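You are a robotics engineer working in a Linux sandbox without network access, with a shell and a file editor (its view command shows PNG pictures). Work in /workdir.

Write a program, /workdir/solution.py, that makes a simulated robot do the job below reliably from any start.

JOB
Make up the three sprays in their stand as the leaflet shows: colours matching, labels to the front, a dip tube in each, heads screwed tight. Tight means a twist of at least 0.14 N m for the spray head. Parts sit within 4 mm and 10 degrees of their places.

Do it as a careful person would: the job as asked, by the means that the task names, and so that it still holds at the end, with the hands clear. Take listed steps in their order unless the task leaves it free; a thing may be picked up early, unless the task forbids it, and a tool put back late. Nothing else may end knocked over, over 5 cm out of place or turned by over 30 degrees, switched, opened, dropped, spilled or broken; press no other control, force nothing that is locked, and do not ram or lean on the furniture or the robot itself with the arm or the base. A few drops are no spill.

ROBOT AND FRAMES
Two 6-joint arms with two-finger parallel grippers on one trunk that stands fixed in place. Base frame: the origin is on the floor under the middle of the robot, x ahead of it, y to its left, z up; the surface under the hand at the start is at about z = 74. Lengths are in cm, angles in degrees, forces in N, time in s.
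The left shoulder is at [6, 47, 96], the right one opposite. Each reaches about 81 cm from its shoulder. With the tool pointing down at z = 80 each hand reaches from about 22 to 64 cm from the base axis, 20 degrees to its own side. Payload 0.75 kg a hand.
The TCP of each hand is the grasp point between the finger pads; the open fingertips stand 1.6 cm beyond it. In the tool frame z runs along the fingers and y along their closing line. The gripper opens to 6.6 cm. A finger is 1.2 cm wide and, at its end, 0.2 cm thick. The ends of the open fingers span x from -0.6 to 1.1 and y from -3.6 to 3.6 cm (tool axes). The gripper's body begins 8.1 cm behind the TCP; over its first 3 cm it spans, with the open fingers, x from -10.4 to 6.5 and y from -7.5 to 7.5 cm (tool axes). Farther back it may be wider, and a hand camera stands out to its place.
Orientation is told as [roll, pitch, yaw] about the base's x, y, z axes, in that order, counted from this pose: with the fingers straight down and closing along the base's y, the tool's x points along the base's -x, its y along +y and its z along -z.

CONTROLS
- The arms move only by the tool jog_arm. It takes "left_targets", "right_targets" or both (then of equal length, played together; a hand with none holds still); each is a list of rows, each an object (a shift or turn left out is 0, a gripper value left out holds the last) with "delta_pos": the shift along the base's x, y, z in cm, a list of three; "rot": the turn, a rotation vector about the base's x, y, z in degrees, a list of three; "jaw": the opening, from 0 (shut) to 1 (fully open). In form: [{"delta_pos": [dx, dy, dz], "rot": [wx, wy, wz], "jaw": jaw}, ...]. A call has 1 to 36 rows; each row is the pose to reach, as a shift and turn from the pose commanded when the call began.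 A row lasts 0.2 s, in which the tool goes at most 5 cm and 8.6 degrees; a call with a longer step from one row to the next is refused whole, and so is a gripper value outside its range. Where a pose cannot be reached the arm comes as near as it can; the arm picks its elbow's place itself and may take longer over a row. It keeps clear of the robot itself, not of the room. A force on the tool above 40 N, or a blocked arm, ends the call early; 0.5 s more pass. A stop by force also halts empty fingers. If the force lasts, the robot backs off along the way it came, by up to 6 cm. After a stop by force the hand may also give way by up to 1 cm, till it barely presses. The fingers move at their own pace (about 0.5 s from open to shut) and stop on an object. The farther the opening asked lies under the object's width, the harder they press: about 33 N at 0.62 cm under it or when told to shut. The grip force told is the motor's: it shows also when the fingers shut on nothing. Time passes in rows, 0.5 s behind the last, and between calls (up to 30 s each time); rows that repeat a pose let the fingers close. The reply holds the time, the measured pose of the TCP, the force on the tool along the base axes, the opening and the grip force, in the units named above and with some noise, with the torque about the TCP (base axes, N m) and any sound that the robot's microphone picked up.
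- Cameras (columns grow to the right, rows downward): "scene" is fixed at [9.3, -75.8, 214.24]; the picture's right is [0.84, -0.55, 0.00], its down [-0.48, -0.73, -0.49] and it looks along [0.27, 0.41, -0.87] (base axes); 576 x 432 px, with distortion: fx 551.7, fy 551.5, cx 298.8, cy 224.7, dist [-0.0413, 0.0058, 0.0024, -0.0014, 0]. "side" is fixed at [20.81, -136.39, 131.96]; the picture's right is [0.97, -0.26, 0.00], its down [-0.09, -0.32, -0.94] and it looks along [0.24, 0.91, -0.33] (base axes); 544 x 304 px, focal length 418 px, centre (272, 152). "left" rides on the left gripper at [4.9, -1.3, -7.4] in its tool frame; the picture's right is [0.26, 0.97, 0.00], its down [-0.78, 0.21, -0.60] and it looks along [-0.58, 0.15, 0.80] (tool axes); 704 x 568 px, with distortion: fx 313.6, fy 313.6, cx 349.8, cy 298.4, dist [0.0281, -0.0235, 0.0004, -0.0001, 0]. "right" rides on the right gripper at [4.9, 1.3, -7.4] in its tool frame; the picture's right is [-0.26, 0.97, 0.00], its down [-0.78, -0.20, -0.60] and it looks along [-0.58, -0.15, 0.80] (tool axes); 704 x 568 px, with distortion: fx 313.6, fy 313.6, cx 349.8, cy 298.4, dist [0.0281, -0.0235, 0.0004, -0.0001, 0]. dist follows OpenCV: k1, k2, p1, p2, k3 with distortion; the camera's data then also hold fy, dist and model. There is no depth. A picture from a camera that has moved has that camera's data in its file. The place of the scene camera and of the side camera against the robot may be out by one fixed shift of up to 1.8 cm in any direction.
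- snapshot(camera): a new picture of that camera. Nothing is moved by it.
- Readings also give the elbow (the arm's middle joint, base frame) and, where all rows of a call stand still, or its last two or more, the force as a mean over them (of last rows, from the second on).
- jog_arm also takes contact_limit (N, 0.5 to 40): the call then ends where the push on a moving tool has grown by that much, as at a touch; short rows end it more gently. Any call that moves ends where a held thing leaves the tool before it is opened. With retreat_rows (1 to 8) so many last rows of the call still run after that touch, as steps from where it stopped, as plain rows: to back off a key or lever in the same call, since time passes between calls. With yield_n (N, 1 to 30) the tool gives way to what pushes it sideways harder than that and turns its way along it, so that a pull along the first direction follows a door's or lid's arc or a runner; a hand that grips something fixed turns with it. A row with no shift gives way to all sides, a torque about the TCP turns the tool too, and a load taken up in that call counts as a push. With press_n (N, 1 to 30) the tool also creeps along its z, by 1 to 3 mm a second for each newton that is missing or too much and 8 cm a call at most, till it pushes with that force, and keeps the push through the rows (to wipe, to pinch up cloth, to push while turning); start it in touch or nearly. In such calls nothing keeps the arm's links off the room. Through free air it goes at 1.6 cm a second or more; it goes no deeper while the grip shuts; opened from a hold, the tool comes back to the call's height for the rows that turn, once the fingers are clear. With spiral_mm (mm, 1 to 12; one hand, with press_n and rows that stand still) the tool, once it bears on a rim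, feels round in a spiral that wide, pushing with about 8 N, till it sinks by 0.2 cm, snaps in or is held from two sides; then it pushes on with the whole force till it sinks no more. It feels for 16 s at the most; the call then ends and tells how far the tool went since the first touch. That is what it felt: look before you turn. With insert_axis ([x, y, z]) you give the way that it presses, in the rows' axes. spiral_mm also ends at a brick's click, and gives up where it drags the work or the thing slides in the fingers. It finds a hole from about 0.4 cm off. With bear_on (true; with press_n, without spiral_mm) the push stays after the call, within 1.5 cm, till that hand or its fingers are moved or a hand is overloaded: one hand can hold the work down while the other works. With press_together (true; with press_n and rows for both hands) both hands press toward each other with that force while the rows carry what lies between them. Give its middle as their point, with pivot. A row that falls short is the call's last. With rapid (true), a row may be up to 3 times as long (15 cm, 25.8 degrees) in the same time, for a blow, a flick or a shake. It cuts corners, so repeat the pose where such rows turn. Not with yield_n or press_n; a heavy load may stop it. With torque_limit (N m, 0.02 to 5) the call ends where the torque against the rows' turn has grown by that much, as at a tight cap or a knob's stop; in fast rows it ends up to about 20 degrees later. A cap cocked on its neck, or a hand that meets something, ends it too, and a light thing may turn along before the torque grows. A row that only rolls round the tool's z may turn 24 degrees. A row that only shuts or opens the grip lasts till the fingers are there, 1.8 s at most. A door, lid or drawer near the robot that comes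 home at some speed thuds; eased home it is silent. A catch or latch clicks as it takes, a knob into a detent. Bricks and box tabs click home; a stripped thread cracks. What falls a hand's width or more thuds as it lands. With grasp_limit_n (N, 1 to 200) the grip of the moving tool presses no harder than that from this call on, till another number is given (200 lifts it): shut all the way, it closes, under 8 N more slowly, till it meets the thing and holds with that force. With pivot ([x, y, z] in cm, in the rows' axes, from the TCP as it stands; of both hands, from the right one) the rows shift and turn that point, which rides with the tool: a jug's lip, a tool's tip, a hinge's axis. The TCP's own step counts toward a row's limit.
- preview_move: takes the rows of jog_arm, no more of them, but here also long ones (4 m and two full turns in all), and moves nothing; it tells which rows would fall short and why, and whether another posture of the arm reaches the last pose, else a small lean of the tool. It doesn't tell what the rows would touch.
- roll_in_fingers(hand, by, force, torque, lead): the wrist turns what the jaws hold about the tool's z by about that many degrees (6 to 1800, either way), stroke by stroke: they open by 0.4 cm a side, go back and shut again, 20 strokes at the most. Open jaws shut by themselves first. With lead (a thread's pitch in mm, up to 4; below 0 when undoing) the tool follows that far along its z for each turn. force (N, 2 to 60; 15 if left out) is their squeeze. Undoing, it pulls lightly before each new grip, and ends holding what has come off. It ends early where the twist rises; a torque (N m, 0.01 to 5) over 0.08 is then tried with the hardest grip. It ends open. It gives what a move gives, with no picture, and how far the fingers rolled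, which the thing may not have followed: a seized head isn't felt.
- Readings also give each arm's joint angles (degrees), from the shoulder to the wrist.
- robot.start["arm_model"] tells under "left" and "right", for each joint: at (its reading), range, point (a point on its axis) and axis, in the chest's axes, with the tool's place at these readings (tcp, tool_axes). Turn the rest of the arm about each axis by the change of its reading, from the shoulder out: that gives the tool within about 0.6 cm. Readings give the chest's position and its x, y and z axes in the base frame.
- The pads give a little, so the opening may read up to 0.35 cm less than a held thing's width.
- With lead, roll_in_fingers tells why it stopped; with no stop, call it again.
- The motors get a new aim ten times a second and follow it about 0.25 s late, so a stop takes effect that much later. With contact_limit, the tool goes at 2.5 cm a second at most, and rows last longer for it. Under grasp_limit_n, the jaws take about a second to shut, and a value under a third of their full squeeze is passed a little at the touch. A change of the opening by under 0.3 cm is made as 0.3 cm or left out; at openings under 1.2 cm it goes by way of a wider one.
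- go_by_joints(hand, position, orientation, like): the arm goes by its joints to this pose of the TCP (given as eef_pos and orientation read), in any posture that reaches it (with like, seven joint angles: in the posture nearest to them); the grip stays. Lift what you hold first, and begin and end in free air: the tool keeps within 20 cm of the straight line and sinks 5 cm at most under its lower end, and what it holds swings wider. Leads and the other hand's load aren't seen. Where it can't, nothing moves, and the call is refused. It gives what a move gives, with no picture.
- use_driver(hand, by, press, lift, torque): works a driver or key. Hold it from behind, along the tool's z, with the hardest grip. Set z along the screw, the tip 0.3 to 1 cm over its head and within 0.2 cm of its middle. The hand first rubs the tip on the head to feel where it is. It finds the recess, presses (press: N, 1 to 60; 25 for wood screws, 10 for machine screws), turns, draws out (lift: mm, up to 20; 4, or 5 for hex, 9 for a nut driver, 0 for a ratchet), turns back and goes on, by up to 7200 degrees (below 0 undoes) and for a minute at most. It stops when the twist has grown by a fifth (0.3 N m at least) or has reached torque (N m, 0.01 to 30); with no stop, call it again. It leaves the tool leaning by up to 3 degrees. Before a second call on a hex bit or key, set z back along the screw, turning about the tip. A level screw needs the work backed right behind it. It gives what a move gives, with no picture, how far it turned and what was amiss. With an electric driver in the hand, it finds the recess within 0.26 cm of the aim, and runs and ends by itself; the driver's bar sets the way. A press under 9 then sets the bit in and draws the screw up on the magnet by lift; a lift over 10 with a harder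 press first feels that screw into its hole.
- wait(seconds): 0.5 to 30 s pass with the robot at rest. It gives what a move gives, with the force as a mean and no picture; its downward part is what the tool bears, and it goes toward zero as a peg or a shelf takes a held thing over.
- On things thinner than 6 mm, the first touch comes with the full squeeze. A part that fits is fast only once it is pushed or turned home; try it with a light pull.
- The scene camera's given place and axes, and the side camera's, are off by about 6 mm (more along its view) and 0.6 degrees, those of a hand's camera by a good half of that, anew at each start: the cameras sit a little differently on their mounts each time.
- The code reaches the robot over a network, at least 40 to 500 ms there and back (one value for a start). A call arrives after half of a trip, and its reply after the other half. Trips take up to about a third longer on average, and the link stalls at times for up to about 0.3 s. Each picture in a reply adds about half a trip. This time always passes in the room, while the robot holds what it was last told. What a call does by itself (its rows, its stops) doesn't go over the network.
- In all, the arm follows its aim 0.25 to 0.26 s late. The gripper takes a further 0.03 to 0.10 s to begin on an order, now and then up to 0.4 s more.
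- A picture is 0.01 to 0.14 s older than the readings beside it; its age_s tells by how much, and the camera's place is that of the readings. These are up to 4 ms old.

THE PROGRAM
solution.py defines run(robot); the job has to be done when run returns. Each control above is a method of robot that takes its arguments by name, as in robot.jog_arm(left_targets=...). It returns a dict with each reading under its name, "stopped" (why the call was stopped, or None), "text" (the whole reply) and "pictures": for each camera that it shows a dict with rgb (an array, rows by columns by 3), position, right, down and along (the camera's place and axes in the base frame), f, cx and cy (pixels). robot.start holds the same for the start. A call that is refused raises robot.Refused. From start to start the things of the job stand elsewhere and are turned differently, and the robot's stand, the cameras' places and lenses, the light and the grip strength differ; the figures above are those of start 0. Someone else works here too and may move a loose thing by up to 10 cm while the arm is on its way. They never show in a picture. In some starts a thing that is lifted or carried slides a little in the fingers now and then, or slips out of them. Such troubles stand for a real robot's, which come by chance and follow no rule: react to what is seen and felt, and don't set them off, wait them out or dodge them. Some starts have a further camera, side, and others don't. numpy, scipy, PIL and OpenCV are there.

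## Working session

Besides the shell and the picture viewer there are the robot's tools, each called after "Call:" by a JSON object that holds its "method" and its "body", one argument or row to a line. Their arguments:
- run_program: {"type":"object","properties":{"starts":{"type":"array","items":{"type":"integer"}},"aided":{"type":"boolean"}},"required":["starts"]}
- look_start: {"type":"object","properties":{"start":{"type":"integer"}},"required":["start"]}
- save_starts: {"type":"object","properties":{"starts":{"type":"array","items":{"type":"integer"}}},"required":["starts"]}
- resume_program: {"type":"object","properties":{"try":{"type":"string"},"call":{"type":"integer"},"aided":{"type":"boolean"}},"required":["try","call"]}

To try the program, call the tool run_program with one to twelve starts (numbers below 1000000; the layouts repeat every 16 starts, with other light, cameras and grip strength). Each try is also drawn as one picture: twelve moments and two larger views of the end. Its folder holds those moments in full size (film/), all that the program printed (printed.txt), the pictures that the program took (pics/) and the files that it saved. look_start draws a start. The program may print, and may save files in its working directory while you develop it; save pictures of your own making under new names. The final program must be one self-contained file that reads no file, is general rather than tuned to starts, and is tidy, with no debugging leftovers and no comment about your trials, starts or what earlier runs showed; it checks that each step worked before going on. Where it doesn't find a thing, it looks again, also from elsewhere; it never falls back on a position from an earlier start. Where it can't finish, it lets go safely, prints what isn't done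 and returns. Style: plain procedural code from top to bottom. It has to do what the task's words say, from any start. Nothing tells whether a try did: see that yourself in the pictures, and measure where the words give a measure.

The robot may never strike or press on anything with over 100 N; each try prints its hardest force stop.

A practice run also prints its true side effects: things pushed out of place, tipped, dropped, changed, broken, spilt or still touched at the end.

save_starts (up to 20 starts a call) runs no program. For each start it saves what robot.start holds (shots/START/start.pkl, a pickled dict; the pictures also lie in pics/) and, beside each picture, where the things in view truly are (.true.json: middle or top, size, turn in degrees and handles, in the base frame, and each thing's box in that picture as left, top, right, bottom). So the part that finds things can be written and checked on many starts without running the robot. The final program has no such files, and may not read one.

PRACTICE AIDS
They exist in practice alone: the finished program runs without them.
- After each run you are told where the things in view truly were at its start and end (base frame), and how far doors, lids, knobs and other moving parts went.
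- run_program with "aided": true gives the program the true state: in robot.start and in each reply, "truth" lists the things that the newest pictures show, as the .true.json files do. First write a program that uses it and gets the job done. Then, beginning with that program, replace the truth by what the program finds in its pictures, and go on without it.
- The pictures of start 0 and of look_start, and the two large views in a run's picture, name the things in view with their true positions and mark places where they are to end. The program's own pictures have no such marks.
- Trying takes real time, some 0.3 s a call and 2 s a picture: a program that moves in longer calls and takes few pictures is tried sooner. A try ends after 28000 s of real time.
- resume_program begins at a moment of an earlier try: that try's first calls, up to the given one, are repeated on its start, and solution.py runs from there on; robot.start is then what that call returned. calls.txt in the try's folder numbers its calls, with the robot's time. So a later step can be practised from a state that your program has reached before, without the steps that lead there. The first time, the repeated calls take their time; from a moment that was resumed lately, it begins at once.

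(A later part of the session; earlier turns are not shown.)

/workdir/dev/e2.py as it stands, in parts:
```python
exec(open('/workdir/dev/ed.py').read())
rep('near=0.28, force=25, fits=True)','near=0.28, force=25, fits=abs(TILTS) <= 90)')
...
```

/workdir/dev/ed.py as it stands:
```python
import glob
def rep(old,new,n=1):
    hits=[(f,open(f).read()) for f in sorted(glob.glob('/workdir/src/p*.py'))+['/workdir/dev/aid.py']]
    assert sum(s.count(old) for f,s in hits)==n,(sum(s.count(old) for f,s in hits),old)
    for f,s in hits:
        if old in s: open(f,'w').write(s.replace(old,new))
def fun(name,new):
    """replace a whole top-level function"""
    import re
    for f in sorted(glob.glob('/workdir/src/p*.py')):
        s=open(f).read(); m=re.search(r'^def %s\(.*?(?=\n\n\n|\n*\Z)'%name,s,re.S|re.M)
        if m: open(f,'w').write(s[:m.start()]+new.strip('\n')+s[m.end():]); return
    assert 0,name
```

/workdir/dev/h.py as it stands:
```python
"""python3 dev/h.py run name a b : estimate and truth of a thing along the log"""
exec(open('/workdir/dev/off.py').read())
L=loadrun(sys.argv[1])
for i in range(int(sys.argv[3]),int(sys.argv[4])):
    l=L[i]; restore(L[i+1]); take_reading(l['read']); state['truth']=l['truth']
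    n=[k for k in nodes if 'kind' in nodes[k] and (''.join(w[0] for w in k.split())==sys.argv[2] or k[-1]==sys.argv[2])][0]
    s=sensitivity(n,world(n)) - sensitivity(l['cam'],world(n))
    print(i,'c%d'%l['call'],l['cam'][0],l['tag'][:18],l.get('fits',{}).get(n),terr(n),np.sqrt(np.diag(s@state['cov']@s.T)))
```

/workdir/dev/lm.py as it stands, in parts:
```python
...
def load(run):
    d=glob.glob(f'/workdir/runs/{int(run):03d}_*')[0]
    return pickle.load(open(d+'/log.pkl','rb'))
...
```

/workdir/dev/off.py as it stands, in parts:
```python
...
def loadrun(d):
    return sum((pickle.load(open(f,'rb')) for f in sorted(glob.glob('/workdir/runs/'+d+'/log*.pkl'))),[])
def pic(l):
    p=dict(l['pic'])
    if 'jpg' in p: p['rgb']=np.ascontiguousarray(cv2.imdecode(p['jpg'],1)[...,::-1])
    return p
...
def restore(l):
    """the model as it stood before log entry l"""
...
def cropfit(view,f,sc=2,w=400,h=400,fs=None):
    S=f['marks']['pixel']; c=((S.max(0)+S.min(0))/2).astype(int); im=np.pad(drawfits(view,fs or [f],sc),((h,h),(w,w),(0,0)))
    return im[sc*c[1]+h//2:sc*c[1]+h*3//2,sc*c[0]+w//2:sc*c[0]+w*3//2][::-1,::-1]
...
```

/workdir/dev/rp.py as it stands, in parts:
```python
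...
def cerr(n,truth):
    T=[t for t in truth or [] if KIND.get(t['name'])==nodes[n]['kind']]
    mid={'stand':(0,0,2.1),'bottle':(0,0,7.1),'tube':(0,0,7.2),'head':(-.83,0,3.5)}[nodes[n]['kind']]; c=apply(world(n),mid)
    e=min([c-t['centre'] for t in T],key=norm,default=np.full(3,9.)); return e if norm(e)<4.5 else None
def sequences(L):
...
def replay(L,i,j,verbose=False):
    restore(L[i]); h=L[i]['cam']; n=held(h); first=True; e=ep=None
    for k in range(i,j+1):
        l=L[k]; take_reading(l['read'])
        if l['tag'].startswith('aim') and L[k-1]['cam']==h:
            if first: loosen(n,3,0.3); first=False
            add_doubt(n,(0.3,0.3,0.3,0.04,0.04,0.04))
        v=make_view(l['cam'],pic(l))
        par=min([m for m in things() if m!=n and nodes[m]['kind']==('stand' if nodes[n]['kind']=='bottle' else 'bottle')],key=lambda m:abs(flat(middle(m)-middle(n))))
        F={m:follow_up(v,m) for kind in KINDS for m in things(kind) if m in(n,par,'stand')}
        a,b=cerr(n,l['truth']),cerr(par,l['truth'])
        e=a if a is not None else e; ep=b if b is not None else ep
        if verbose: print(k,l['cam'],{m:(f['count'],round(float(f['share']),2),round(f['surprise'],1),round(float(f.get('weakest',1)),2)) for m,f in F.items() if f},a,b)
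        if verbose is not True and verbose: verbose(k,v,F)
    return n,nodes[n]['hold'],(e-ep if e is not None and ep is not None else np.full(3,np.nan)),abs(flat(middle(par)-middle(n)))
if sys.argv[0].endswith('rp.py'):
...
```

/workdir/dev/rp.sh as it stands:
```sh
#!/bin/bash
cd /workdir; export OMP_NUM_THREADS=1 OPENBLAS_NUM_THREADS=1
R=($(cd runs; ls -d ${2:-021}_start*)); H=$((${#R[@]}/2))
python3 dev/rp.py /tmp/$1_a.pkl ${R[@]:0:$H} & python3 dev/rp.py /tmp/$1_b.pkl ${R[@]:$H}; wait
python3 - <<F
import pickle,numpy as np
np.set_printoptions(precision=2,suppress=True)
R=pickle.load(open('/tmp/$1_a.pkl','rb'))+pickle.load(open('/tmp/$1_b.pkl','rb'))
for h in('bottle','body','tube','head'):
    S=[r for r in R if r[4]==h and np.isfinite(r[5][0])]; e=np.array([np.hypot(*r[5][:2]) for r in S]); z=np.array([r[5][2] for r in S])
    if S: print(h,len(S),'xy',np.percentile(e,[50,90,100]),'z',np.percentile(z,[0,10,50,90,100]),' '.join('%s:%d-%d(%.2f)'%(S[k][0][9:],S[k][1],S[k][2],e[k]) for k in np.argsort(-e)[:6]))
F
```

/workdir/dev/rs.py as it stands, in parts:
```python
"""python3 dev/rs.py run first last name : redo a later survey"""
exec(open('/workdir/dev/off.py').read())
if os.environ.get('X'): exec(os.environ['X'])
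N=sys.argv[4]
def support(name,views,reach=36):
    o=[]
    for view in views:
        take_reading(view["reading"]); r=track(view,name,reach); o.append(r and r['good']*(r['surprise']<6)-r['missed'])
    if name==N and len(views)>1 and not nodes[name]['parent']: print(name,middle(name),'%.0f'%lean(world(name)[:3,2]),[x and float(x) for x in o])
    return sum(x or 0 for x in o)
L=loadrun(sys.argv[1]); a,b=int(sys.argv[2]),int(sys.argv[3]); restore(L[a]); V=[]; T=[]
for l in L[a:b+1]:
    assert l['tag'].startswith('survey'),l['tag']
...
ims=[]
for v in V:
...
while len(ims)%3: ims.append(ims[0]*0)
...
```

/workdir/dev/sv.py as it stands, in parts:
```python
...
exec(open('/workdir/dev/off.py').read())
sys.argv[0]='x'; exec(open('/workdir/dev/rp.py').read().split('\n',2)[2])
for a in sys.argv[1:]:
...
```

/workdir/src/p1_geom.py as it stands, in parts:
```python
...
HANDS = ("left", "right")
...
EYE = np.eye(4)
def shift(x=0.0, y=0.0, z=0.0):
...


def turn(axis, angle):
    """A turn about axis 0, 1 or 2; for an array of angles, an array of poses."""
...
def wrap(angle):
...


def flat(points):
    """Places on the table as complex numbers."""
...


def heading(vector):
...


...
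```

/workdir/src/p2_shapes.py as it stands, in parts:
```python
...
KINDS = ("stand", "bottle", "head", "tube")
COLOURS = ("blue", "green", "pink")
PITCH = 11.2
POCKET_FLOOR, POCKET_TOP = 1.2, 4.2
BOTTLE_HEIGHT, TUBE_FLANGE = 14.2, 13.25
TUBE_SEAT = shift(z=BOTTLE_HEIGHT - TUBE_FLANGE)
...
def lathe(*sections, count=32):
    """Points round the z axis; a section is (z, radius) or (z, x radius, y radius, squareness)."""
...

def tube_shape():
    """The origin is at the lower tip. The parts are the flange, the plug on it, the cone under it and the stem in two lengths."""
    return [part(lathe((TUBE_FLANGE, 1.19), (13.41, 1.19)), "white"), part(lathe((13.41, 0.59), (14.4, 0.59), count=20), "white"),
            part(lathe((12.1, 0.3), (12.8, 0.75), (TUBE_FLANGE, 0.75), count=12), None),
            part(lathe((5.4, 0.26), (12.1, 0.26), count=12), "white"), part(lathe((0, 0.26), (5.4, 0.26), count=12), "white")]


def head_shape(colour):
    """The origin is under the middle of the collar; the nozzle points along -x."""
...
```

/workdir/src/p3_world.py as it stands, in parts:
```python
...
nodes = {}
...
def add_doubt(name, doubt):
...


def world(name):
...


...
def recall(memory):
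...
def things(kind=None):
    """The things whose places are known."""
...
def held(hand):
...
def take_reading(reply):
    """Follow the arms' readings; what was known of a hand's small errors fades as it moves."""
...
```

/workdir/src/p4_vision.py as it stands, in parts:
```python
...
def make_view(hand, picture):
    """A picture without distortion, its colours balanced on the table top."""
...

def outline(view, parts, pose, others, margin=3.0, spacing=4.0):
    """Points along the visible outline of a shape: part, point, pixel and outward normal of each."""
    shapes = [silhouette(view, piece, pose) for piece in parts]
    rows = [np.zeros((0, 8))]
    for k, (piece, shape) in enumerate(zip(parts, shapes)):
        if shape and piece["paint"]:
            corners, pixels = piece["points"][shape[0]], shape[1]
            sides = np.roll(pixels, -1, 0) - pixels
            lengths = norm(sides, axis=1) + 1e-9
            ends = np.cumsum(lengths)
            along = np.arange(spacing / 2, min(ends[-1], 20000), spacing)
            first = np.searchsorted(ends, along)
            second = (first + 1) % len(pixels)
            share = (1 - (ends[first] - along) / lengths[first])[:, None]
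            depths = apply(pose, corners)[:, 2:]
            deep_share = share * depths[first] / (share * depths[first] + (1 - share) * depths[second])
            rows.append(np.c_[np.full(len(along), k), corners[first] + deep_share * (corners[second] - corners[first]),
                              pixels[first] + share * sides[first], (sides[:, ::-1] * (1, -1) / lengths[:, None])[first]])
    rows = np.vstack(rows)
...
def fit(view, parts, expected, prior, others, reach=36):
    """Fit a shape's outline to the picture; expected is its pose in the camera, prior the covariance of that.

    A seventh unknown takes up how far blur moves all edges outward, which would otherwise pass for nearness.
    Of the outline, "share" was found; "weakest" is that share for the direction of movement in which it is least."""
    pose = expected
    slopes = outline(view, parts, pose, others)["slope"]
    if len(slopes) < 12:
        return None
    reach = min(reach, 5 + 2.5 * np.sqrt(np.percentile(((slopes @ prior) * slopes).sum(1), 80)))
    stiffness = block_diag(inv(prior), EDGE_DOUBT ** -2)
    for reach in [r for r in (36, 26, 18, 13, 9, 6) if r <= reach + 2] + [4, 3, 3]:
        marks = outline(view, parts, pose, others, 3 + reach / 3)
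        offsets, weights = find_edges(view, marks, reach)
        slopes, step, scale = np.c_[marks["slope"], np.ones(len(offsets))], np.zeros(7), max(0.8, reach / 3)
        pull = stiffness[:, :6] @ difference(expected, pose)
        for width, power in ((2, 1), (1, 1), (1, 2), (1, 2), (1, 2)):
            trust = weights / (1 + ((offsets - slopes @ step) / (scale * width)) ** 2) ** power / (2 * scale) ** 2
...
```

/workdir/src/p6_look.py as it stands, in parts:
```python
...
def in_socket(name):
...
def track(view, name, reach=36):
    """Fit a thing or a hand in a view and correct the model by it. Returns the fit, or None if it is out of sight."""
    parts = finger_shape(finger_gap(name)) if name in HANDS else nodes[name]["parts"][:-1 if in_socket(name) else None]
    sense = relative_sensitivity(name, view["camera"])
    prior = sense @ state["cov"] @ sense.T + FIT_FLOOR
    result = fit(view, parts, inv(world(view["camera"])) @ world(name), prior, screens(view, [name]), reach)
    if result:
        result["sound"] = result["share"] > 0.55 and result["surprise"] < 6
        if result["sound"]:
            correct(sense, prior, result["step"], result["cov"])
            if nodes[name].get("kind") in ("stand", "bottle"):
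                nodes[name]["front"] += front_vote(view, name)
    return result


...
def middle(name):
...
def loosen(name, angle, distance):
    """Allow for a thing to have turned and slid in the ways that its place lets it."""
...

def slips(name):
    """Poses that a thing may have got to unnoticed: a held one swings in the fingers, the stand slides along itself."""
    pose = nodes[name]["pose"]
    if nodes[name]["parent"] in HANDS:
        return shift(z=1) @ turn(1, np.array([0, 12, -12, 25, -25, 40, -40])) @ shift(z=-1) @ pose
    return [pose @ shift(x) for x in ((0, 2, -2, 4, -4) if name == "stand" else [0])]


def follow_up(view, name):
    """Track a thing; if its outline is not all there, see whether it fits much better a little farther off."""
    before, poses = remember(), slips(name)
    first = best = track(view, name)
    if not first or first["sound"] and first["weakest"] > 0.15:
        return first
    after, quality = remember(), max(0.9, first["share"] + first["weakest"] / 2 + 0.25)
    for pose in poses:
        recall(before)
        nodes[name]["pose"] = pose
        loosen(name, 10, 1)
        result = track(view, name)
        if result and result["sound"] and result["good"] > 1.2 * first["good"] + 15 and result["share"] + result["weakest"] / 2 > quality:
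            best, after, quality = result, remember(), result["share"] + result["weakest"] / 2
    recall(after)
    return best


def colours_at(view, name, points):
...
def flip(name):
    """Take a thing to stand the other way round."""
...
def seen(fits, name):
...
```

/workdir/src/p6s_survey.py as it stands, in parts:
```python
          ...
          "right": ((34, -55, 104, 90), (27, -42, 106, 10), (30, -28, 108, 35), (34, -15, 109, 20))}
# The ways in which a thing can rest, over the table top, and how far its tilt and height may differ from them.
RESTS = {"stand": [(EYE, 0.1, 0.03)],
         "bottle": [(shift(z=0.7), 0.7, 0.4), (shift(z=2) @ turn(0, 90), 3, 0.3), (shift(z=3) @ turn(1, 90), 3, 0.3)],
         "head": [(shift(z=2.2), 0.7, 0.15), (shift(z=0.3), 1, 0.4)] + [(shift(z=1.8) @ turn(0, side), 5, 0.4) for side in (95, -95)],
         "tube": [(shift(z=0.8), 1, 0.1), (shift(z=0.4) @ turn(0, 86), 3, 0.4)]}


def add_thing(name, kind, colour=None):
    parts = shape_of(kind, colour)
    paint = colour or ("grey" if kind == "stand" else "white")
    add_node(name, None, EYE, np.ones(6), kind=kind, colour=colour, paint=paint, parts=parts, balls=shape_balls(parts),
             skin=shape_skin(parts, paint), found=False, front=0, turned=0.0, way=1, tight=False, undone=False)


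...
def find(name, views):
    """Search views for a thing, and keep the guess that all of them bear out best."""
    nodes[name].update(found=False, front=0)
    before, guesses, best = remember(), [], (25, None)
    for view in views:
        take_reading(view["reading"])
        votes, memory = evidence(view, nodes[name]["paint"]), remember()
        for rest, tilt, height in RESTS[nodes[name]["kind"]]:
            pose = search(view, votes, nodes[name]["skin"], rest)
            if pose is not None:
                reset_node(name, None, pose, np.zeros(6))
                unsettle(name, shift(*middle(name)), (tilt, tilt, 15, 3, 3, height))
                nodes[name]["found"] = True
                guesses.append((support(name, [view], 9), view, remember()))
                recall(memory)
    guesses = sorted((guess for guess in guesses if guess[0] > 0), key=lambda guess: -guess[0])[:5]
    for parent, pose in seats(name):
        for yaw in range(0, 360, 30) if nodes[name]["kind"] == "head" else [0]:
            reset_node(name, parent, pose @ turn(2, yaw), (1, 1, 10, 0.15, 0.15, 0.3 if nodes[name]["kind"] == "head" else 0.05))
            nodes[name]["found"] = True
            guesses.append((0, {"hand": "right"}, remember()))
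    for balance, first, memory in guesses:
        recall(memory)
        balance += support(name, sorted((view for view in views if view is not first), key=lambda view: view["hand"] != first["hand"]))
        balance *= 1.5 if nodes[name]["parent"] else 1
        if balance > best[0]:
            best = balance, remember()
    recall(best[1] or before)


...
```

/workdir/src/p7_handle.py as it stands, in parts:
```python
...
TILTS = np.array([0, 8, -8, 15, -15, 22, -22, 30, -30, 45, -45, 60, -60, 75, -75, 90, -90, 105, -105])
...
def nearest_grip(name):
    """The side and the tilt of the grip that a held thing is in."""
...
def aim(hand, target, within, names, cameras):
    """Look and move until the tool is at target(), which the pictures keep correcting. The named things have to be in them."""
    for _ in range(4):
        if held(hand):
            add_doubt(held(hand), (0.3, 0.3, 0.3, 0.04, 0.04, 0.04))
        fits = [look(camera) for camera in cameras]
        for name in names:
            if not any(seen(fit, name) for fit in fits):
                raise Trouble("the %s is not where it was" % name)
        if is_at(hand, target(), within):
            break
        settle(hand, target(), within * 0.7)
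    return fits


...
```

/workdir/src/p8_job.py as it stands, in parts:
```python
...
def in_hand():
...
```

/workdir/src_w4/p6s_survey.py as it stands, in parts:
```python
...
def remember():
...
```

View /workdir/m.png

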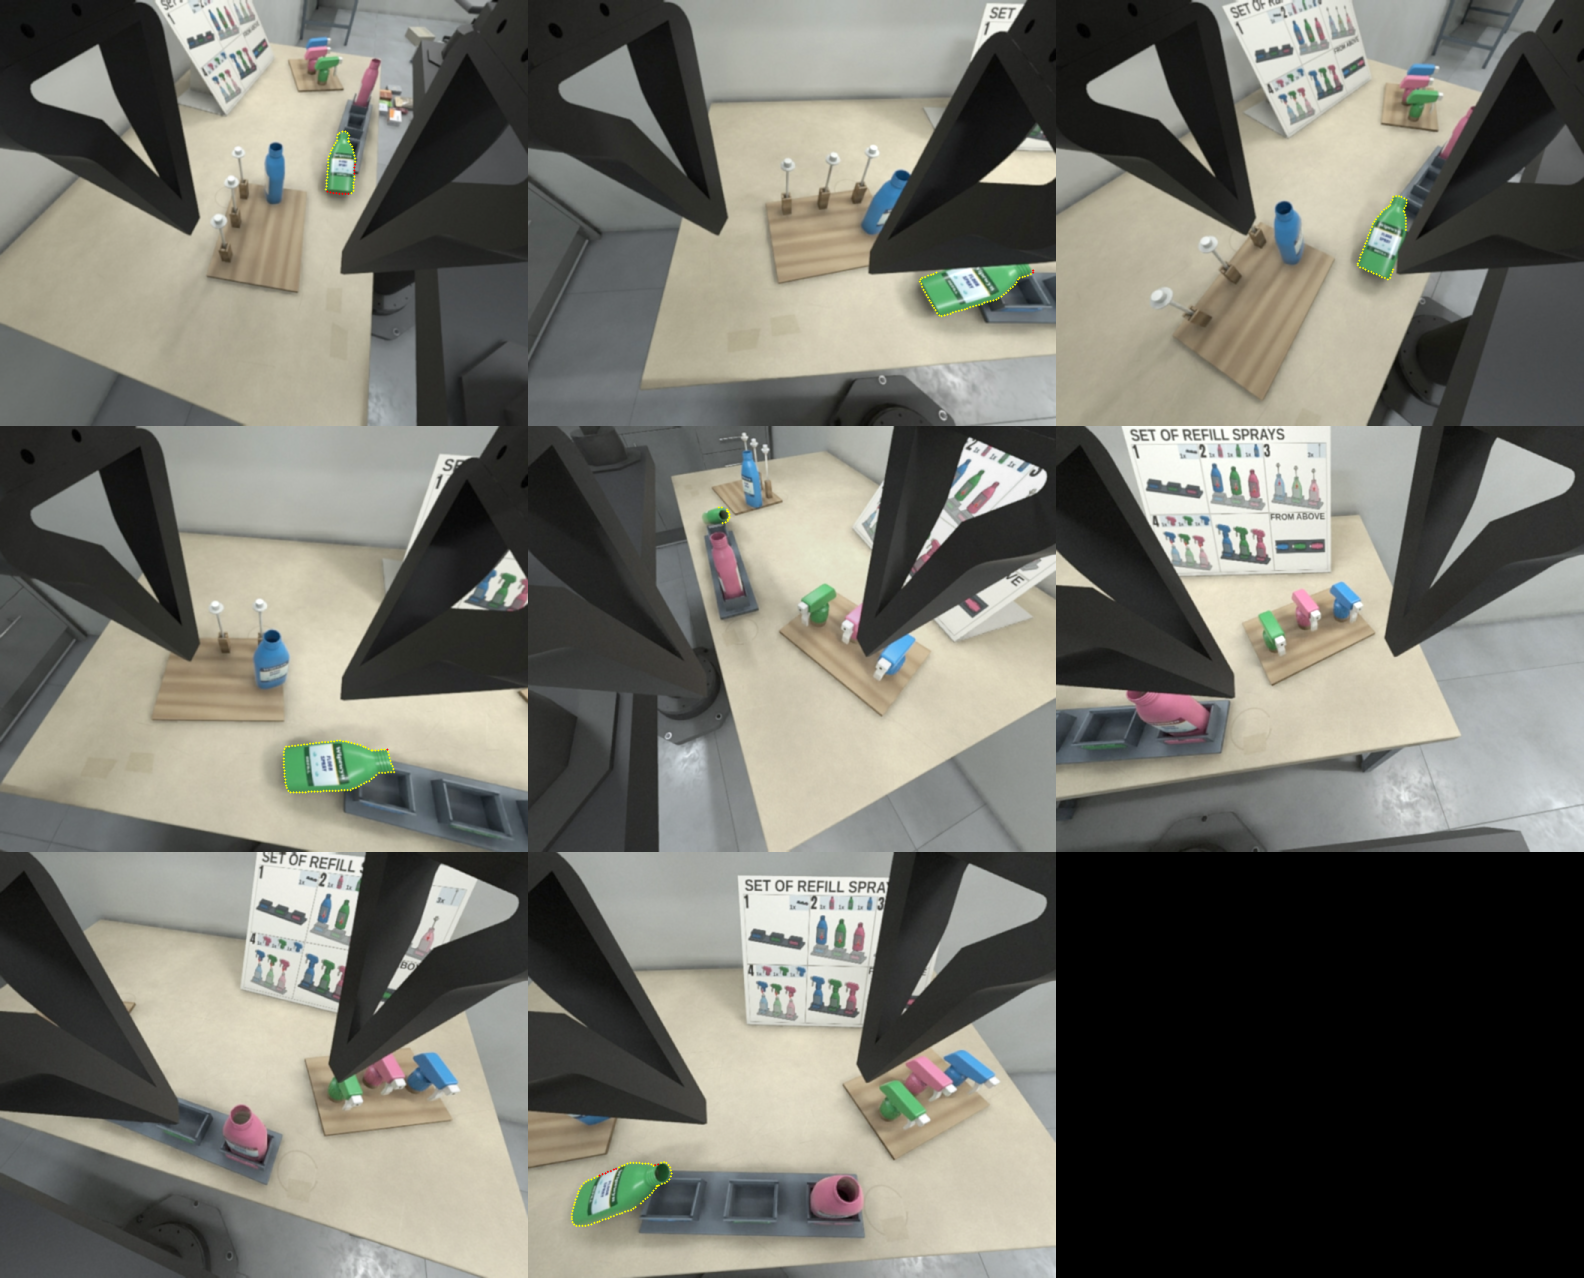

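```bash
cd /workdir && cat > /tmp/e.py <<'E'
exec(open('/workdir/dev/ed.py').read())
s=open('/workdir/src/p6s_survey.py').read()
a=s.index('# The ways in which'); b=s.index('\n\n\ndef add_thing')
s=s[:a]+'''# The ways in which a thing can rest, over the table top, and how far its tilt and height may differ from them.
# Those with a tilt of over 10 degrees are for a thing that has fallen against something.
RESTS = {"stand": [(EYE, 0.1, 0.03)],
         "bottle": [(shift(z=0.7), 0.7, 0.4), (shift(z=2) @ turn(0, 90), 3, 0.3), (shift(z=3) @ turn(1, 90), 3, 0.3),
                    (shift(z=3.8) @ turn(0, 90), 13, 1.3), (shift(z=1.5) @ turn(0, 35), 15, 1.2)],
         "head": [(shift(z=2.2), 0.7, 0.15), (shift(z=0.3), 1, 0.4)]
         + [(shift(z=z) @ turn(0, side), tilt, tilt / 12) for side in (95, -95) for z, tilt in ((1.8, 5), (3, 18))],
         "tube": [(shift(z=0.8), 1, 0.1), (shift(z=0.4) @ turn(0, 86), 3, 0.4), (shift(z=1.5) @ turn(0, 70), 15, 1.5)]}'''+s[b:]
open('/workdir/src/p6s_survey.py','w').write(s)
rep('''                guesses.append((support(name, [view], 9), view, remember()))''','''                guesses.append((support(name, [view], 9), 0.6 if tilt > 10 else 1, view, remember()))''')
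rep('key=lambda guess: -guess[0])[:5]','key=lambda guess: -guess[0] * guess[1])[:7]')
rep('guesses.append((0, {"hand": "right"}, remember()))','guesses.append((0, 1.5, {"hand": "right"}, remember()))')
rep('for balance, first, memory in guesses:','for balance, weight, first, memory in guesses:')
rep('''        balance *= 1.5 if nodes[name]["parent"] else 1
        if balance > best[0]:
            best = balance, remember()''','''        if balance * weight > best[0]:
            best = balance * weight, remember()''')
E
python3 /tmp/e.py; python3 dev/rs.py 021_start67 51 58 'green bottle' | tail -1; export OMP_NUM_THREADS=1; python3 dev/sv.py $(cd runs; ls -d 021_*) > /tmp/o1 & python3 dev/sv.py $(cd runs; ls -d 015_*) > /tmp/o2; wait; cat /tmp/o1 /tmp/o2; dev/rp.sh a4 021; python3 dev/mock.py 3 8 | grep '==\|done\|TROU'; dev/mk.sh; cp -r src src_w8a
```

```text
['stand', 'blue bottle', 'blue head', 'dip tube 1', 'green bottle', 'green head', 'dip tube 2', 'pink bottle', 'pink head', 'dip tube 3'] true [34.5, 6.8, 78.6] y-168.0 t64 z[73.7, 83.5] | est-true [0.28 0.04 0.08] y0.4 t65.6
021_start60 10 16s s0.6/-0 b0.7/22 h0.6/-0 10.8 b0.8/-0 h0.5/-0 20.7 b0.7/-1 h0.5/-0 30.8
021_start61 10 16s s0.4/-1 b0.4/-1 h0.7/-1 10.5 b0.6/-1 h0.5/-1 20.6 b0.5/-2 h0.6/-1 30.6
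021_start62 10 20s s0.4/0 b0.3/-0 h0.6/-0 10.3 b0.1/-2 h0.6/-0 20.1 b0.2/1 h0.6/-0 30.1
021_start63 10 19s s0.7/0 b0.5/0 h0.6/-0 10.7 b0.6/-1 h0.6/-0 20.7 b0.6/2 h0.6/-0 30.6
021_start67 10 19s s0.4/0 b0.2/0 h0.7/1 10.1 b0.2 h0.6/0 20.2 b0.1/0 h0.7/1 30.1
021_start68 10 18s s1.3/0 b1.2/1 h1.4/-0 11.1 b1.0/-0 h1.3/-0 21.0 b1.2/-1 h1.4/-0 31.2
021_start69 10 18s s0.3/0 b0.4 h0.5/-0 10.5 b0.4/1 h0.5/-0 20.3 b0.3/2 h0.5/0 30.4
021_start70 10 19s s0.2/0 b0.3 h0.1/0 10.4 b0.3/-1 h0.1/0 20.4 b0.3/2 h0.2/0 30.2
021_start73 10 18s s0.2/0 b0.2/-1 h0.3/-0 10.2 b0.3 h0.2/-0 20.3 b0.3 h0.2/0 30.2
021_start74 10 19s s0.6/-1 b0.6 h0.4/-0 10.8 b0.7/-0 h0.4/-1 20.7 b0.7/1 h0.4/-1 30.7
021_start85 10 18s s0.4/0 b0.4 h0.4/0 10.5 b0.4/1 h0.4/-0 20.3 b0.4/-1 h0.5/0 30.4
021_start89 10 17s s0.3/0 b0.2/-1 h0.3/0 10.3 b0.2 h0.3/-0 20.3 b0.2 h0.3/0 30.3
015_start32 10 16s s0.3/-0 b0.2/-4 h0.8/-0 10.1 b0.0/-1 h0.6/-0 20.2 b0.1/-3 h0.8/-0 30.1
015_start33 10 16s s0.1/-0 b0.2/-3 h0.1/0 10.2 b0.3/-1 h0.2/0 20.3 b0.3/1 h0.2/0 30.3
015_start34 10 18s s0.5/1 b0.3/1 h1.0/0 10.1 b0.1/4 h0.8/0 20.1 b0.1/-0 h0.9/0 30.3
015_start35 10 19s s0.5/0 b0.3/0 h0.7/1 10.1 b0.2 h0.6/0 20.3 b0.2/-0 h0.7/1 30.1
015_start36 10 18s s1.1/0 b1.0/-3 h1.4/-0 10.8 b0.9/0 h1.2/0 20.9 b1.1/-1 h1.3/0 31.1
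015_start37 10 18s s0.2/0 b0.4 h0.2/0 10.3 b0.4/1 h0.2/0 20.4 b0.3/-2 h0.2/0 30.4
015_start38 10 17s s0.2/1 b0.2 h0.2/0 10.5 b0.4/-1 h0.1/0 20.4 b0.4/-2 h0.2/1 30.3
015_start39 10 16s s0.4/0 b0.2/0 h0.6/0 10.3 b0.2/-3 h0.5/0 20.3 b0.2/1 h0.5/0 30.3
015_start40 10 19s s0.5/-1 b0.4/-2 h0.9/-1 10.4 b0.2/-1 h0.8/-1 20.4 b0.4/-1 h0.9/-1 30.4
015_start41 10 19s s0.2/0 b0.1/-0 h0.4/-0 10.2 b0.2 h0.3/-0 20.2 b0.2 h0.3/-0 30.2
015_start42 10 19s s0.7/-1 b0.7 h0.4/-0 10.7 b0.8/0 h0.5/-1 20.8 b0.8/0 h0.4/-0 30.8
015_start43 10 20s s1.2/0 b0.9/-1 h1.3/1 10.8 b0.7/2 h1.2/1 20.8 b0.8/-2 h1.4/1 31.0
bottle 56 xy [0.12 0.23 0.38] z [-0.27 -0.21 -0.09 -0.01  0.51] 61:13-18(0.38) 60:24-29(0.38) 85:73-78(0.31) 85:23-28(0.27) 60:49-56(0.26) 89:86-89(0.23)
body 6 xy [0.21 0.28 0.29] z [-0.18 -0.17 -0.03  0.    0.01] 69:48-53(0.29) 67:39-44(0.28) 85:53-60(0.26) 73:34-37(0.16) 89:29-32(0.11) 74:12-15(0.10)
tube 53 xy [0.09 0.18 0.5 ] z [-0.26 -0.07  0.02  0.12  0.2 ] 63:172-177(0.50) 69:108-113(0.33) 85:129-134(0.25) 85:107-112(0.22) 69:133-138(0.18) 62:190-195(0.18)
head 28 xy [0.1  0.17 0.22] z [-0.03  0.02  0.05  0.12  0.14] 85:152-157(0.22) 68:205-210(0.18) 62:273-278(0.17) 63:221-230(0.17) 63:268-273(0.14) 69:177-182(0.14)
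== layout 3 stand [50.47 -2.94] -87 over 17.0
  done t856 looks 189 cpu 27 over 0.0
== layout 8 stand [50.95 -4.75] -83 over 15.4
  done t812 looks 179 cpu 18 over 0.0
```

```bash
cd /workdir && cat > /tmp/e.py <<'E'
exec(open('/workdir/dev/ed.py').read())
rep('''    for name in names:
        if not nodes[name]["found"]:
            find(name, views)
            if nodes[name]["front"] < 0:
                flip(name)
''','''    # Bottles hide each other, so each is sought once more when the others are known.
    missing = [name for name in names if not nodes[name]["found"]]
    for name in sorted(missing + [name for name in missing if nodes[name]["kind"] == "bottle"], key=lambda name: KINDS.index(nodes[name]["kind"])):
        find(name, views)
        if nodes[name]["front"] < 0:
            flip(name)
''')
s=open('/workdir/dev/rp.py').read()
s=s.replace("""    e=min([c-t['centre'] for t in T],key=norm,default=np.full(3,9.)); return e if norm(e)<4.5 else None""","""    e=min([np.r_[c-t['centre'],wrap(2*(heading(world(n)[:3,0])-t['yaw']))/2e3] for t in T],key=norm,default=np.full(3,9.)); return e if norm(e)<4.5 else None""").replace("np.full(3,np.nan)","np.full(4,np.nan)")
open('/workdir/dev/rp.py','w').write(s)
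s=open('/workdir/dev/rp.sh').read()
s=s.replace("np.percentile(z,[0,10,50,90,100]),","np.percentile(z,[0,10,50,90,100]),'yaw',np.percentile([abs(r[5][3])*1e3 for r in S],[50,90,97,100]),")
open('/workdir/dev/rp.sh','w').write(s)
E
python3 /tmp/e.py; python3 dev/sv.py 021_start60; dev/rp.sh a4 021; X="EDGE_DOUBT=.8" dev/rp.sh a5 021; cat > /tmp/r.py <<'E'
import sys
sys.argv[0]='x'; exec(open('/workdir/dev/rp.py').read())
replay(loadrun(sys.argv[1]),int(sys.argv[2]),int(sys.argv[3]),True)
E
cp /tmp/r.py dev/r1.py; python3 dev/r1.py 021_start63 172 177
```

```text
021_start60 10 23s s0.6/-0 b0.7/24 h0.6/-0 10.8 b0.8/-2 h0.5/-0 20.7 b0.7/-1 h0.5/-0 30.8
bottle 56 xy [0.12 0.23 0.38] z [-0.27 -0.21 -0.09 -0.01  0.51] yaw [ 0.84  2.43  4.38 28.53] 61:13-18(0.38) 60:24-29(0.38) 85:73-78(0.31) 85:23-28(0.27) 60:49-56(0.26) 89:86-89(0.23)
body 6 xy [0.21 0.28 0.29] z [-0.18 -0.17 -0.03  0.    0.01] yaw [0.4  0.64 0.69 0.71] 69:48-53(0.29) 67:39-44(0.28) 85:53-60(0.26) 73:34-37(0.16) 89:29-32(0.11) 74:12-15(0.10)
tube 53 xy [0.09 0.18 0.5 ] z [-0.26 -0.07  0.02  0.12  0.2 ] yaw [31.87 75.35 83.65 85.97] 63:172-177(0.50) 69:108-113(0.33) 85:129-134(0.25) 85:107-112(0.22) 69:133-138(0.18) 62:190-195(0.18)
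head 28 xy [0.1  0.17 0.22] z [-0.03  0.02  0.05  0.12  0.14] yaw [0.78 1.89 2.72 5.03] 85:152-157(0.22) 68:205-210(0.18) 62:273-278(0.17) 63:221-230(0.17) 63:268-273(0.14) 69:177-182(0.14)
bottle 56 xy [0.14 0.32 0.46] z [-0.48 -0.27 -0.11 -0.02  0.2 ] yaw [ 1.    2.54  3.44 28.54] 60:24-29(0.46) 61:13-18(0.41) 60:49-56(0.40) 73:91-96(0.34) 62:138-145(0.33) 89:47-56(0.32)
body 6 xy [0.2  0.29 0.3 ] z [-0.2  -0.2  -0.12 -0.03 -0.01] yaw [0.41 0.67 0.8  0.86] 69:48-53(0.30) 67:39-44(0.29) 85:53-60(0.25) 74:12-15(0.14) 73:34-37(0.13) 89:29-32(0.11)
tube 53 xy [0.08 0.17 0.34] z [-0.28 -0.05  0.04  0.11  0.18] yaw [31.76 75.36 83.8  86.46] 69:108-113(0.34) 63:172-177(0.33) 85:129-134(0.23) 85:107-112(0.22) 69:133-138(0.18) 62:190-195(0.17)
head 28 xy [0.08 0.15 0.21] z [-0.02  0.01  0.05  0.12  0.13] yaw [0.79 1.88 2.67 4.58] 85:152-157(0.21) 68:205-210(0.19) 62:273-278(0.15) 63:221-230(0.15) 69:177-182(0.14) 74:200-205(0.13)
172 right {'stand': (68, 0.97, 0.6, 0.93), 'blue bottle': (32, 0.98, 0.6, 0.94), 'dip tube 3': (94, 0.87, 0.7, 0.5)} [-0.65 -0.14  0.07 -0.01] [-0.69 -0.24  0.02  0.  ]
173 right {'stand': (177, 0.95, 0.5, 0.86), 'pink bottle': (35, 1.0, 0.3, 1.0), 'dip tube 3': (97, 0.88, 0.4, 0.56)} [-0.6  -0.19  0.07 -0.01] [-0.63 -0.23  0.02  0.  ]
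174 left {'stand': (47, 0.94, 0.6, 0.73), 'pink bottle': (82, 0.87, 0.5, 0.51), 'dip tube 3': (66, 0.68, 1.1, 0.38)} [-0.99 -0.33  0.01 -0.01] [-0.63 -0.22  0.01  0.  ]
175 right {'stand': (173, 0.74, 0.2, 0.61), 'pink bottle': (37, 1.0, 0.2, 1.0), 'dip tube 3': (107, 0.81, 1.3, 0.46)} [-1.11 -0.25  0.06 -0.01] [-0.63 -0.22  0.01  0.  ]
176 left {'stand': (43, 0.88, 0.2, 0.56), 'pink bottle': (77, 0.86, 0.3, 0.53), 'dip tube 3': (74, 0.51, 0.7, 0.45)} [-1.1  -0.25  0.13 -0.01] [-0.63 -0.22  0.01  0.  ]
177 right {'stand': (190, 0.75, 0.6, 0.6), 'pink bottle': (40, 0.95, 0.4, 0.8), 'dip tube 3': (109, 0.78, 0.4, 0.49)} [-1.12 -0.23  0.15 -0.01] [-0.63 -0.22  0.01  0.  ]
```

```bash
cd /workdir && python3 - <<'E'
import pickle
R=pickle.load(open('/tmp/a4_a.pkl','rb'))+pickle.load(open('/tmp/a4_b.pkl','rb'))
print([r for r in R if r[4]=='bottle' and abs(r[5][3])>.004])
E
cat > dev/r1.py <<'E'
import sys
sys.argv[0]='x'; exec(open('/workdir/dev/rp.py').read())
ims=[]
def show(k,v,F):
    n=(in_hand())[0]
    if str(k) in sys.argv[4:]: ims.append(cropfit(v,F[n],3,640,640,list(F.values())))
replay(loadrun(sys.argv[1]),int(sys.argv[2]),int(sys.argv[3]),show)
if ims: cv2.imwrite('/workdir/m.png',np.hstack(ims)[...,::-1])
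E
python3 dev/r1.py 021_start63 172 177 174 175 >/dev/null
```

```text
[('021_start60', 72, 85, 'blue bottle', 'bottle', array([ 0.16522221, -0.13456515, -0.08349885,  0.00494067]), np.float64(10.75885113565969), 2), ('021_start70', 11, 14, 'blue bottle', 'bottle', array([ 0.13509446, -0.16708785,  0.01277054, -0.02852775]), np.float64(27.214808767921852), 2), ('021_start89', 86, 89, 'pink bottle', 'bottle', array([-0.23131148,  0.00206384, -0.07632455, -0.00408387]), np.float64(17.88695886007145), 2)]
```

View /workdir/m.png

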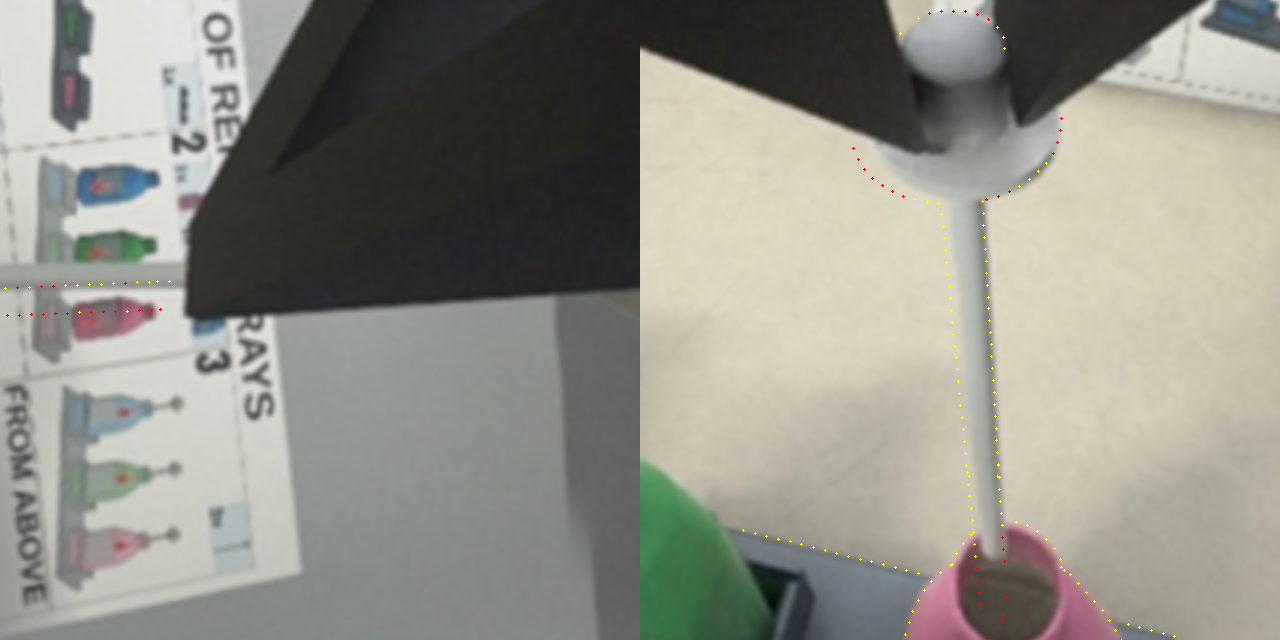

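```bash
cd /workdir && cat > dev/sw.py <<'E'
"""held tubes, own camera only, with swings put in"""
import sys
sys.argv[0]='x'; exec(open('/workdir/dev/rp.py').read())
R=[]; KD=os.environ.get('KD','tube')
for r in sys.argv[2:]:
    L=loadrun(r)
    for i,j in sequences(L):
        restore(L[i]); h=L[i]['cam']; n=held(h)
        if nodes[n]['hold']!=KD: continue
        tilt=TILTS[nearest_grip(n)[1]]
        if tilt>8 and KD=='tube': continue
        K=[k for k in range(i,j+1) if L[k]['cam']==h][:4]; V={}
        for k in K: take_reading(L[k]['read']); V[k]=make_view(h,pic(L[k]))
        o=[]
        for sw in (0,4,-4,8,-8,18,-18):
            restore(L[i]); e=ep=None
            for q,k in enumerate(K):
                l=L[k]; take_reading(l['read'])
                if q==1: nodes[n]['pose']=shift(z=1)@turn(1,sw)@shift(z=-1)@nodes[n]['pose']
                if q==2 or q==1 and os.environ.get('EARLY'): loosen(n,*eval(os.environ.get('LO','3,.3')))
                if q>1: add_doubt(n,(0.3,0.3,0.3,0.04,0.04,0.04))
                par=min([m for m in things('stand' if KD=='bottle' else 'bottle')],key=lambda m:abs(flat(middle(m)-middle(n))))
                F={m:follow_up(V[k],m) for kind in KINDS for m in things(kind) if m in(n,par,'stand')}
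                a,b=cerr(n,l['truth']),cerr(par,l['truth']); e=a if a is not None else e; ep=b if b is not None else ep
            o.append(np.hypot(*(e-ep)[:2]) if e is not None and ep is not None else np.nan)
        R.append((r,i,j,tilt,o))
pickle.dump(R,open(sys.argv[1],'wb'))
E
cat > dev/sw.sh <<'E'
#!/bin/bash
cd /workdir; export OMP_NUM_THREADS=1 OPENBLAS_NUM_THREADS=1
R=($(cd runs; ls -d ${1:-021}_start*)); H=$((${#R[@]}/2))
python3 dev/sw.py /tmp/sw_a.pkl ${R[@]:0:$H} & python3 dev/sw.py /tmp/sw_b.pkl ${R[@]:$H}; wait
python3 - <<F
import pickle,numpy as np
np.set_printoptions(precision=2,suppress=True)
R=pickle.load(open('/tmp/sw_a.pkl','rb'))+pickle.load(open('/tmp/sw_b.pkl','rb')); E=np.array([r[4] for r in R]); print(len(R)); print(np.nanpercentile(E,[50,90,100],axis=0))
for k in np.argsort(-np.nan_to_num(E).sum(1))[:4]: print(*R[k][:4],E[k])
F
E
chmod +x dev/sw.sh; time dev/sw.sh; python3 dev/h.py 021_start70 bb 11 15
```

```text
34
[[0.09 0.32 0.2  0.5  0.56 0.11 0.14]
 [0.18 0.56 0.42 0.86 0.95 0.78 1.69]
 [0.33 1.52 0.7  0.98 1.68 2.2  3.89]]
021_start73 171 178 -45 [0.06 0.53 0.59 0.94 0.76 2.2  1.61]
021_start69 108 113 -15 [0.33 0.06 0.7  0.38 0.39 0.39 3.89]
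021_start74 147 152 8 [0.09 0.12 0.19 0.98 0.88 2.17 0.83]
021_start63 172 177 -15 [0.05 0.36 0.34 0.84 1.68 0.16 1.7 ]
11 c43 r pick<draw_stand_cl (75, 0.56, 1.3) true [38.9, 3.8, 80.6] y168.0 t91 z[77.4, 83.9] | est-true [-0.29 -0.14  0.28] y1.9 t92.5 [0.63 0.54 2.07 0.13 0.11 0.1 ]
12 c46 r lower<place<draw_s (75, 0.35, 0.5) true [52.2, -33.7, 83.1] y28.0 t1 z[76.0, 90.2] | est-true [-0.12 -0.29 -0.14] y-27.7 t0.9 [3.01 1.73 2.33 0.42 0.73 0.32]
13 c49 l aim<lower<place<dr (69, 0.74, 0.5) true [52.2, -33.7, 83.1] y28.0 t1 z[75.9, 90.2] | est-true [-0.01 -0.32 -0.03] y-28.0 t0.7 [1.76 1.02 2.21 0.16 0.29 0.12]
14 c51 r aim<lower<place<dr (75, 0.36, 0.3) true [52.2, -33.7, 83.1] y28.0 t1 z[75.9, 90.2] | est-true [-0.03 -0.32 -0.03] y-28.0 t0.7 [2.   1.15 2.23 0.24 0.41 0.22]
real	1m15.084s
user	2m24.409s
sys	0m0.477s
```

```bash
cd /workdir && cat > /tmp/e.py <<'E'
exec(open('/workdir/dev/ed.py').read())
fun('tube_shape','''
def tube_shape():
    """From the top down: plug, flange, cone, the stem in two lengths, and the tip, which is the origin."""
    return [part(lathe((13.41, 0.59), (14.4, 0.59), count=20), "white"), part(lathe((TUBE_FLANGE, 1.19), (13.41, 1.19)), "white"),
            part(lathe((12.1, 0.3), (12.8, 0.75), (TUBE_FLANGE, 0.75), count=12), None),
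            part(lathe((5.4, 0.26), (12.1, 0.26), count=12), "white"), part(lathe((0, 0.26), (5.4, 0.26), count=12), "white"),
            part(lathe((0, 0.26), (0.05, 0.26), count=12), "white", spacing=SP)]
''')
rep("PITCH = 11.2\n","PITCH = 11.2\nSP=float(__import__('os').environ.get('SP',.5))\n")
fun('part','''
def part(points, paint, labelled=False, faint=False, spacing=4.0):
    """A convex part. Its outline is sampled every so many pixels; that of a faint part is often not seen."""
    points = np.asarray(points, float)
    low, high = points.min(0), points.max(0)
    return {"points": points, "paint": paint, "labelled": labelled, "faint": faint or paint == "white", "spacing": spacing,
            "middle": (low + high) / 2, "half": (high - low) / 2, "planes": np.unique(ConvexHull(points).equations.round(5), axis=0)}
''')
rep("margin=3.0, spacing=4.0):","margin=3.0):")
rep("np.arange(spacing / 2, min(ends[-1], 20000), spacing)",'np.arange(piece["spacing"] / 2, min(ends[-1], 20000), piece["spacing"])')
rep("[:-1 if in_socket(name) else None]","[:-2 if in_socket(name) else None]")
rep("(slopes @ prior) * slopes).sum(1), 80)","(slopes @ prior) * slopes).sum(1), 92)")
E
python3 /tmp/e.py; dev/sw.sh;  SP=0.2 dev/sw.sh; LO=6,.2 dev/sw.sh
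```

```text
34
[[0.11 0.12 0.12 0.12 0.47 0.13 0.13]
 [0.18 0.33 0.27 0.41 0.98 0.31 1.78]
 [0.37 0.51 0.35 0.94 1.17 2.13 2.88]]
021_start73 171 178 -45 [0.06 0.51 0.28 0.94 0.76 2.13 2.03]
021_start70 121 126 8 [0.13 0.17 0.12 0.17 0.47 0.17 2.88]
021_start69 108 113 -15 [0.37 0.42 0.35 0.49 0.52 0.52 0.53]
021_start62 213 218 0 [0.11 0.11 0.11 0.11 0.59 0.11 1.87]
34
[[0.13 0.15 0.15 0.14 0.19 0.15 0.16]
 [0.25 0.48 0.27 0.28 0.97 0.29 1.94]
 [1.01 1.07 1.63 0.94 4.11 2.13 4.1 ]]
021_start69 108 113 -15 [0.43 0.59 0.38 0.58 4.11 0.58 4.1 ]
021_start73 171 178 -45 [0.06 0.51 0.28 0.94 0.76 2.13 2.05]
021_start61 80 85 -8 [0.9  0.41 1.22 0.14 1.52 0.14 0.14]
021_start68 108 117 -30 [1.01 0.52 1.63 0.3  0.31 0.3  0.3 ]
34
[[0.11 0.11 0.11 0.12 0.18 0.13 0.13]
 [0.18 0.18 0.21 0.41 0.89 0.23 1.73]
 [0.35 0.54 0.6  0.86 1.   1.05 2.87]]
021_start73 171 178 -45 [0.08 0.05 0.6  0.86 0.83 1.05 2.01]
021_start70 121 126 8 [0.13 0.18 0.12 0.18 0.11 0.18 2.87]
021_start69 108 113 -15 [0.35 0.37 0.33 0.48 0.52 0.52 0.53]
021_start70 98 103 8 [0.13 0.16 0.12 0.16 0.16 0.17 1.9 ]
```

```bash
cd /workdir && cat > /tmp/e.py <<'E'
exec(open('/workdir/dev/ed.py').read())
fun('slips','''
def slips(name):
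    """Poses that a thing may have got to unnoticed: the stand slides along itself, a bottle turns, a held thing swings."""
    node = nodes[name]
    moves = {"stand": [shift(x) for x in (2, -2, 4, -4)], "bottle": [turn(2, 25), turn(2, -25)]}.get(node["kind"], [])
    swings = (8, -8, 16, -16, 26, -26, 40, -40) if node["parent"] in HANDS else ()
    return [node["pose"] @ move for move in [EYE] + moves] + [shift(z=1) @ turn(1, angle) @ shift(z=-1) @ node["pose"] for angle in swings]
''')
fun('follow_up','''
def follow_up(view, name):
    """Track a thing; if it is held or its outline is not all there, see whether it fits much better a little farther off."""
    before, poses = remember(), slips(name)
    first = best = track(view, name)
    if not first or first["sound"] and first["weakest"] > 0.15 and name != held(view["hand"]):
        return first
    after, bar = remember(), 1.15 * first["good"] - first["missed"] + 15
    for pose in poses:
        recall(before)
        nodes[name]["pose"] = pose
        loosen(name, *eval(LO2))
        result = track(view, name)
        if result and result["sound"] and result["good"] > 1.1 * first["good"] + 10 and result["good"] - result["missed"] > max(bar, 15):
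            best, after, bar = result, remember(), result["good"] - result["missed"]
    recall(after)
    return best
''')
rep("PITCH = 11.2\n","PITCH = 11.2\nLO2=__import__('os').environ.get('LO2','10,1')\n")
E
python3 /tmp/e.py; LO=5,.2 dev/sw.sh;  LO=5,.2 LO2=6,.4 dev/sw.sh;
```

```text
34
[[0.11 0.12 0.12 0.12 0.12 0.12 0.12]
 [0.2  0.21 0.21 0.26 0.25 0.21 0.25]
 [1.91 0.62 1.85 1.95 1.91 0.52 1.95]]
021_start73 171 178 -45 [1.91 0.62 1.85 1.95 1.91 0.24 1.95]
021_start69 108 113 -15 [0.35 0.52 0.49 0.51 0.51 0.52 0.51]
021_start68 108 117 -30 [0.27 0.26 0.27 0.27 0.27 0.27 0.27]
021_start70 110 115 8 [0.21 0.22 0.22 0.22 0.22 0.22 0.22]
34
[[0.11 0.12 0.12 0.12 0.12 0.12 0.12]
 [0.2  0.21 0.25 0.21 0.21 0.21 0.21]
 [2.05 1.94 1.94 1.97 1.97 1.96 1.93]]
021_start73 171 178 -45 [2.05 1.94 1.94 1.97 1.97 1.96 1.93]
021_start69 108 113 -15 [0.35 0.46 0.46 0.4  0.4  0.41 0.42]
021_start68 108 117 -30 [0.26 0.23 0.26 0.26 0.26 0.26 0.26]
021_start70 110 115 8 [0.21 0.21 0.21 0.21 0.21 0.21 0.21]
```

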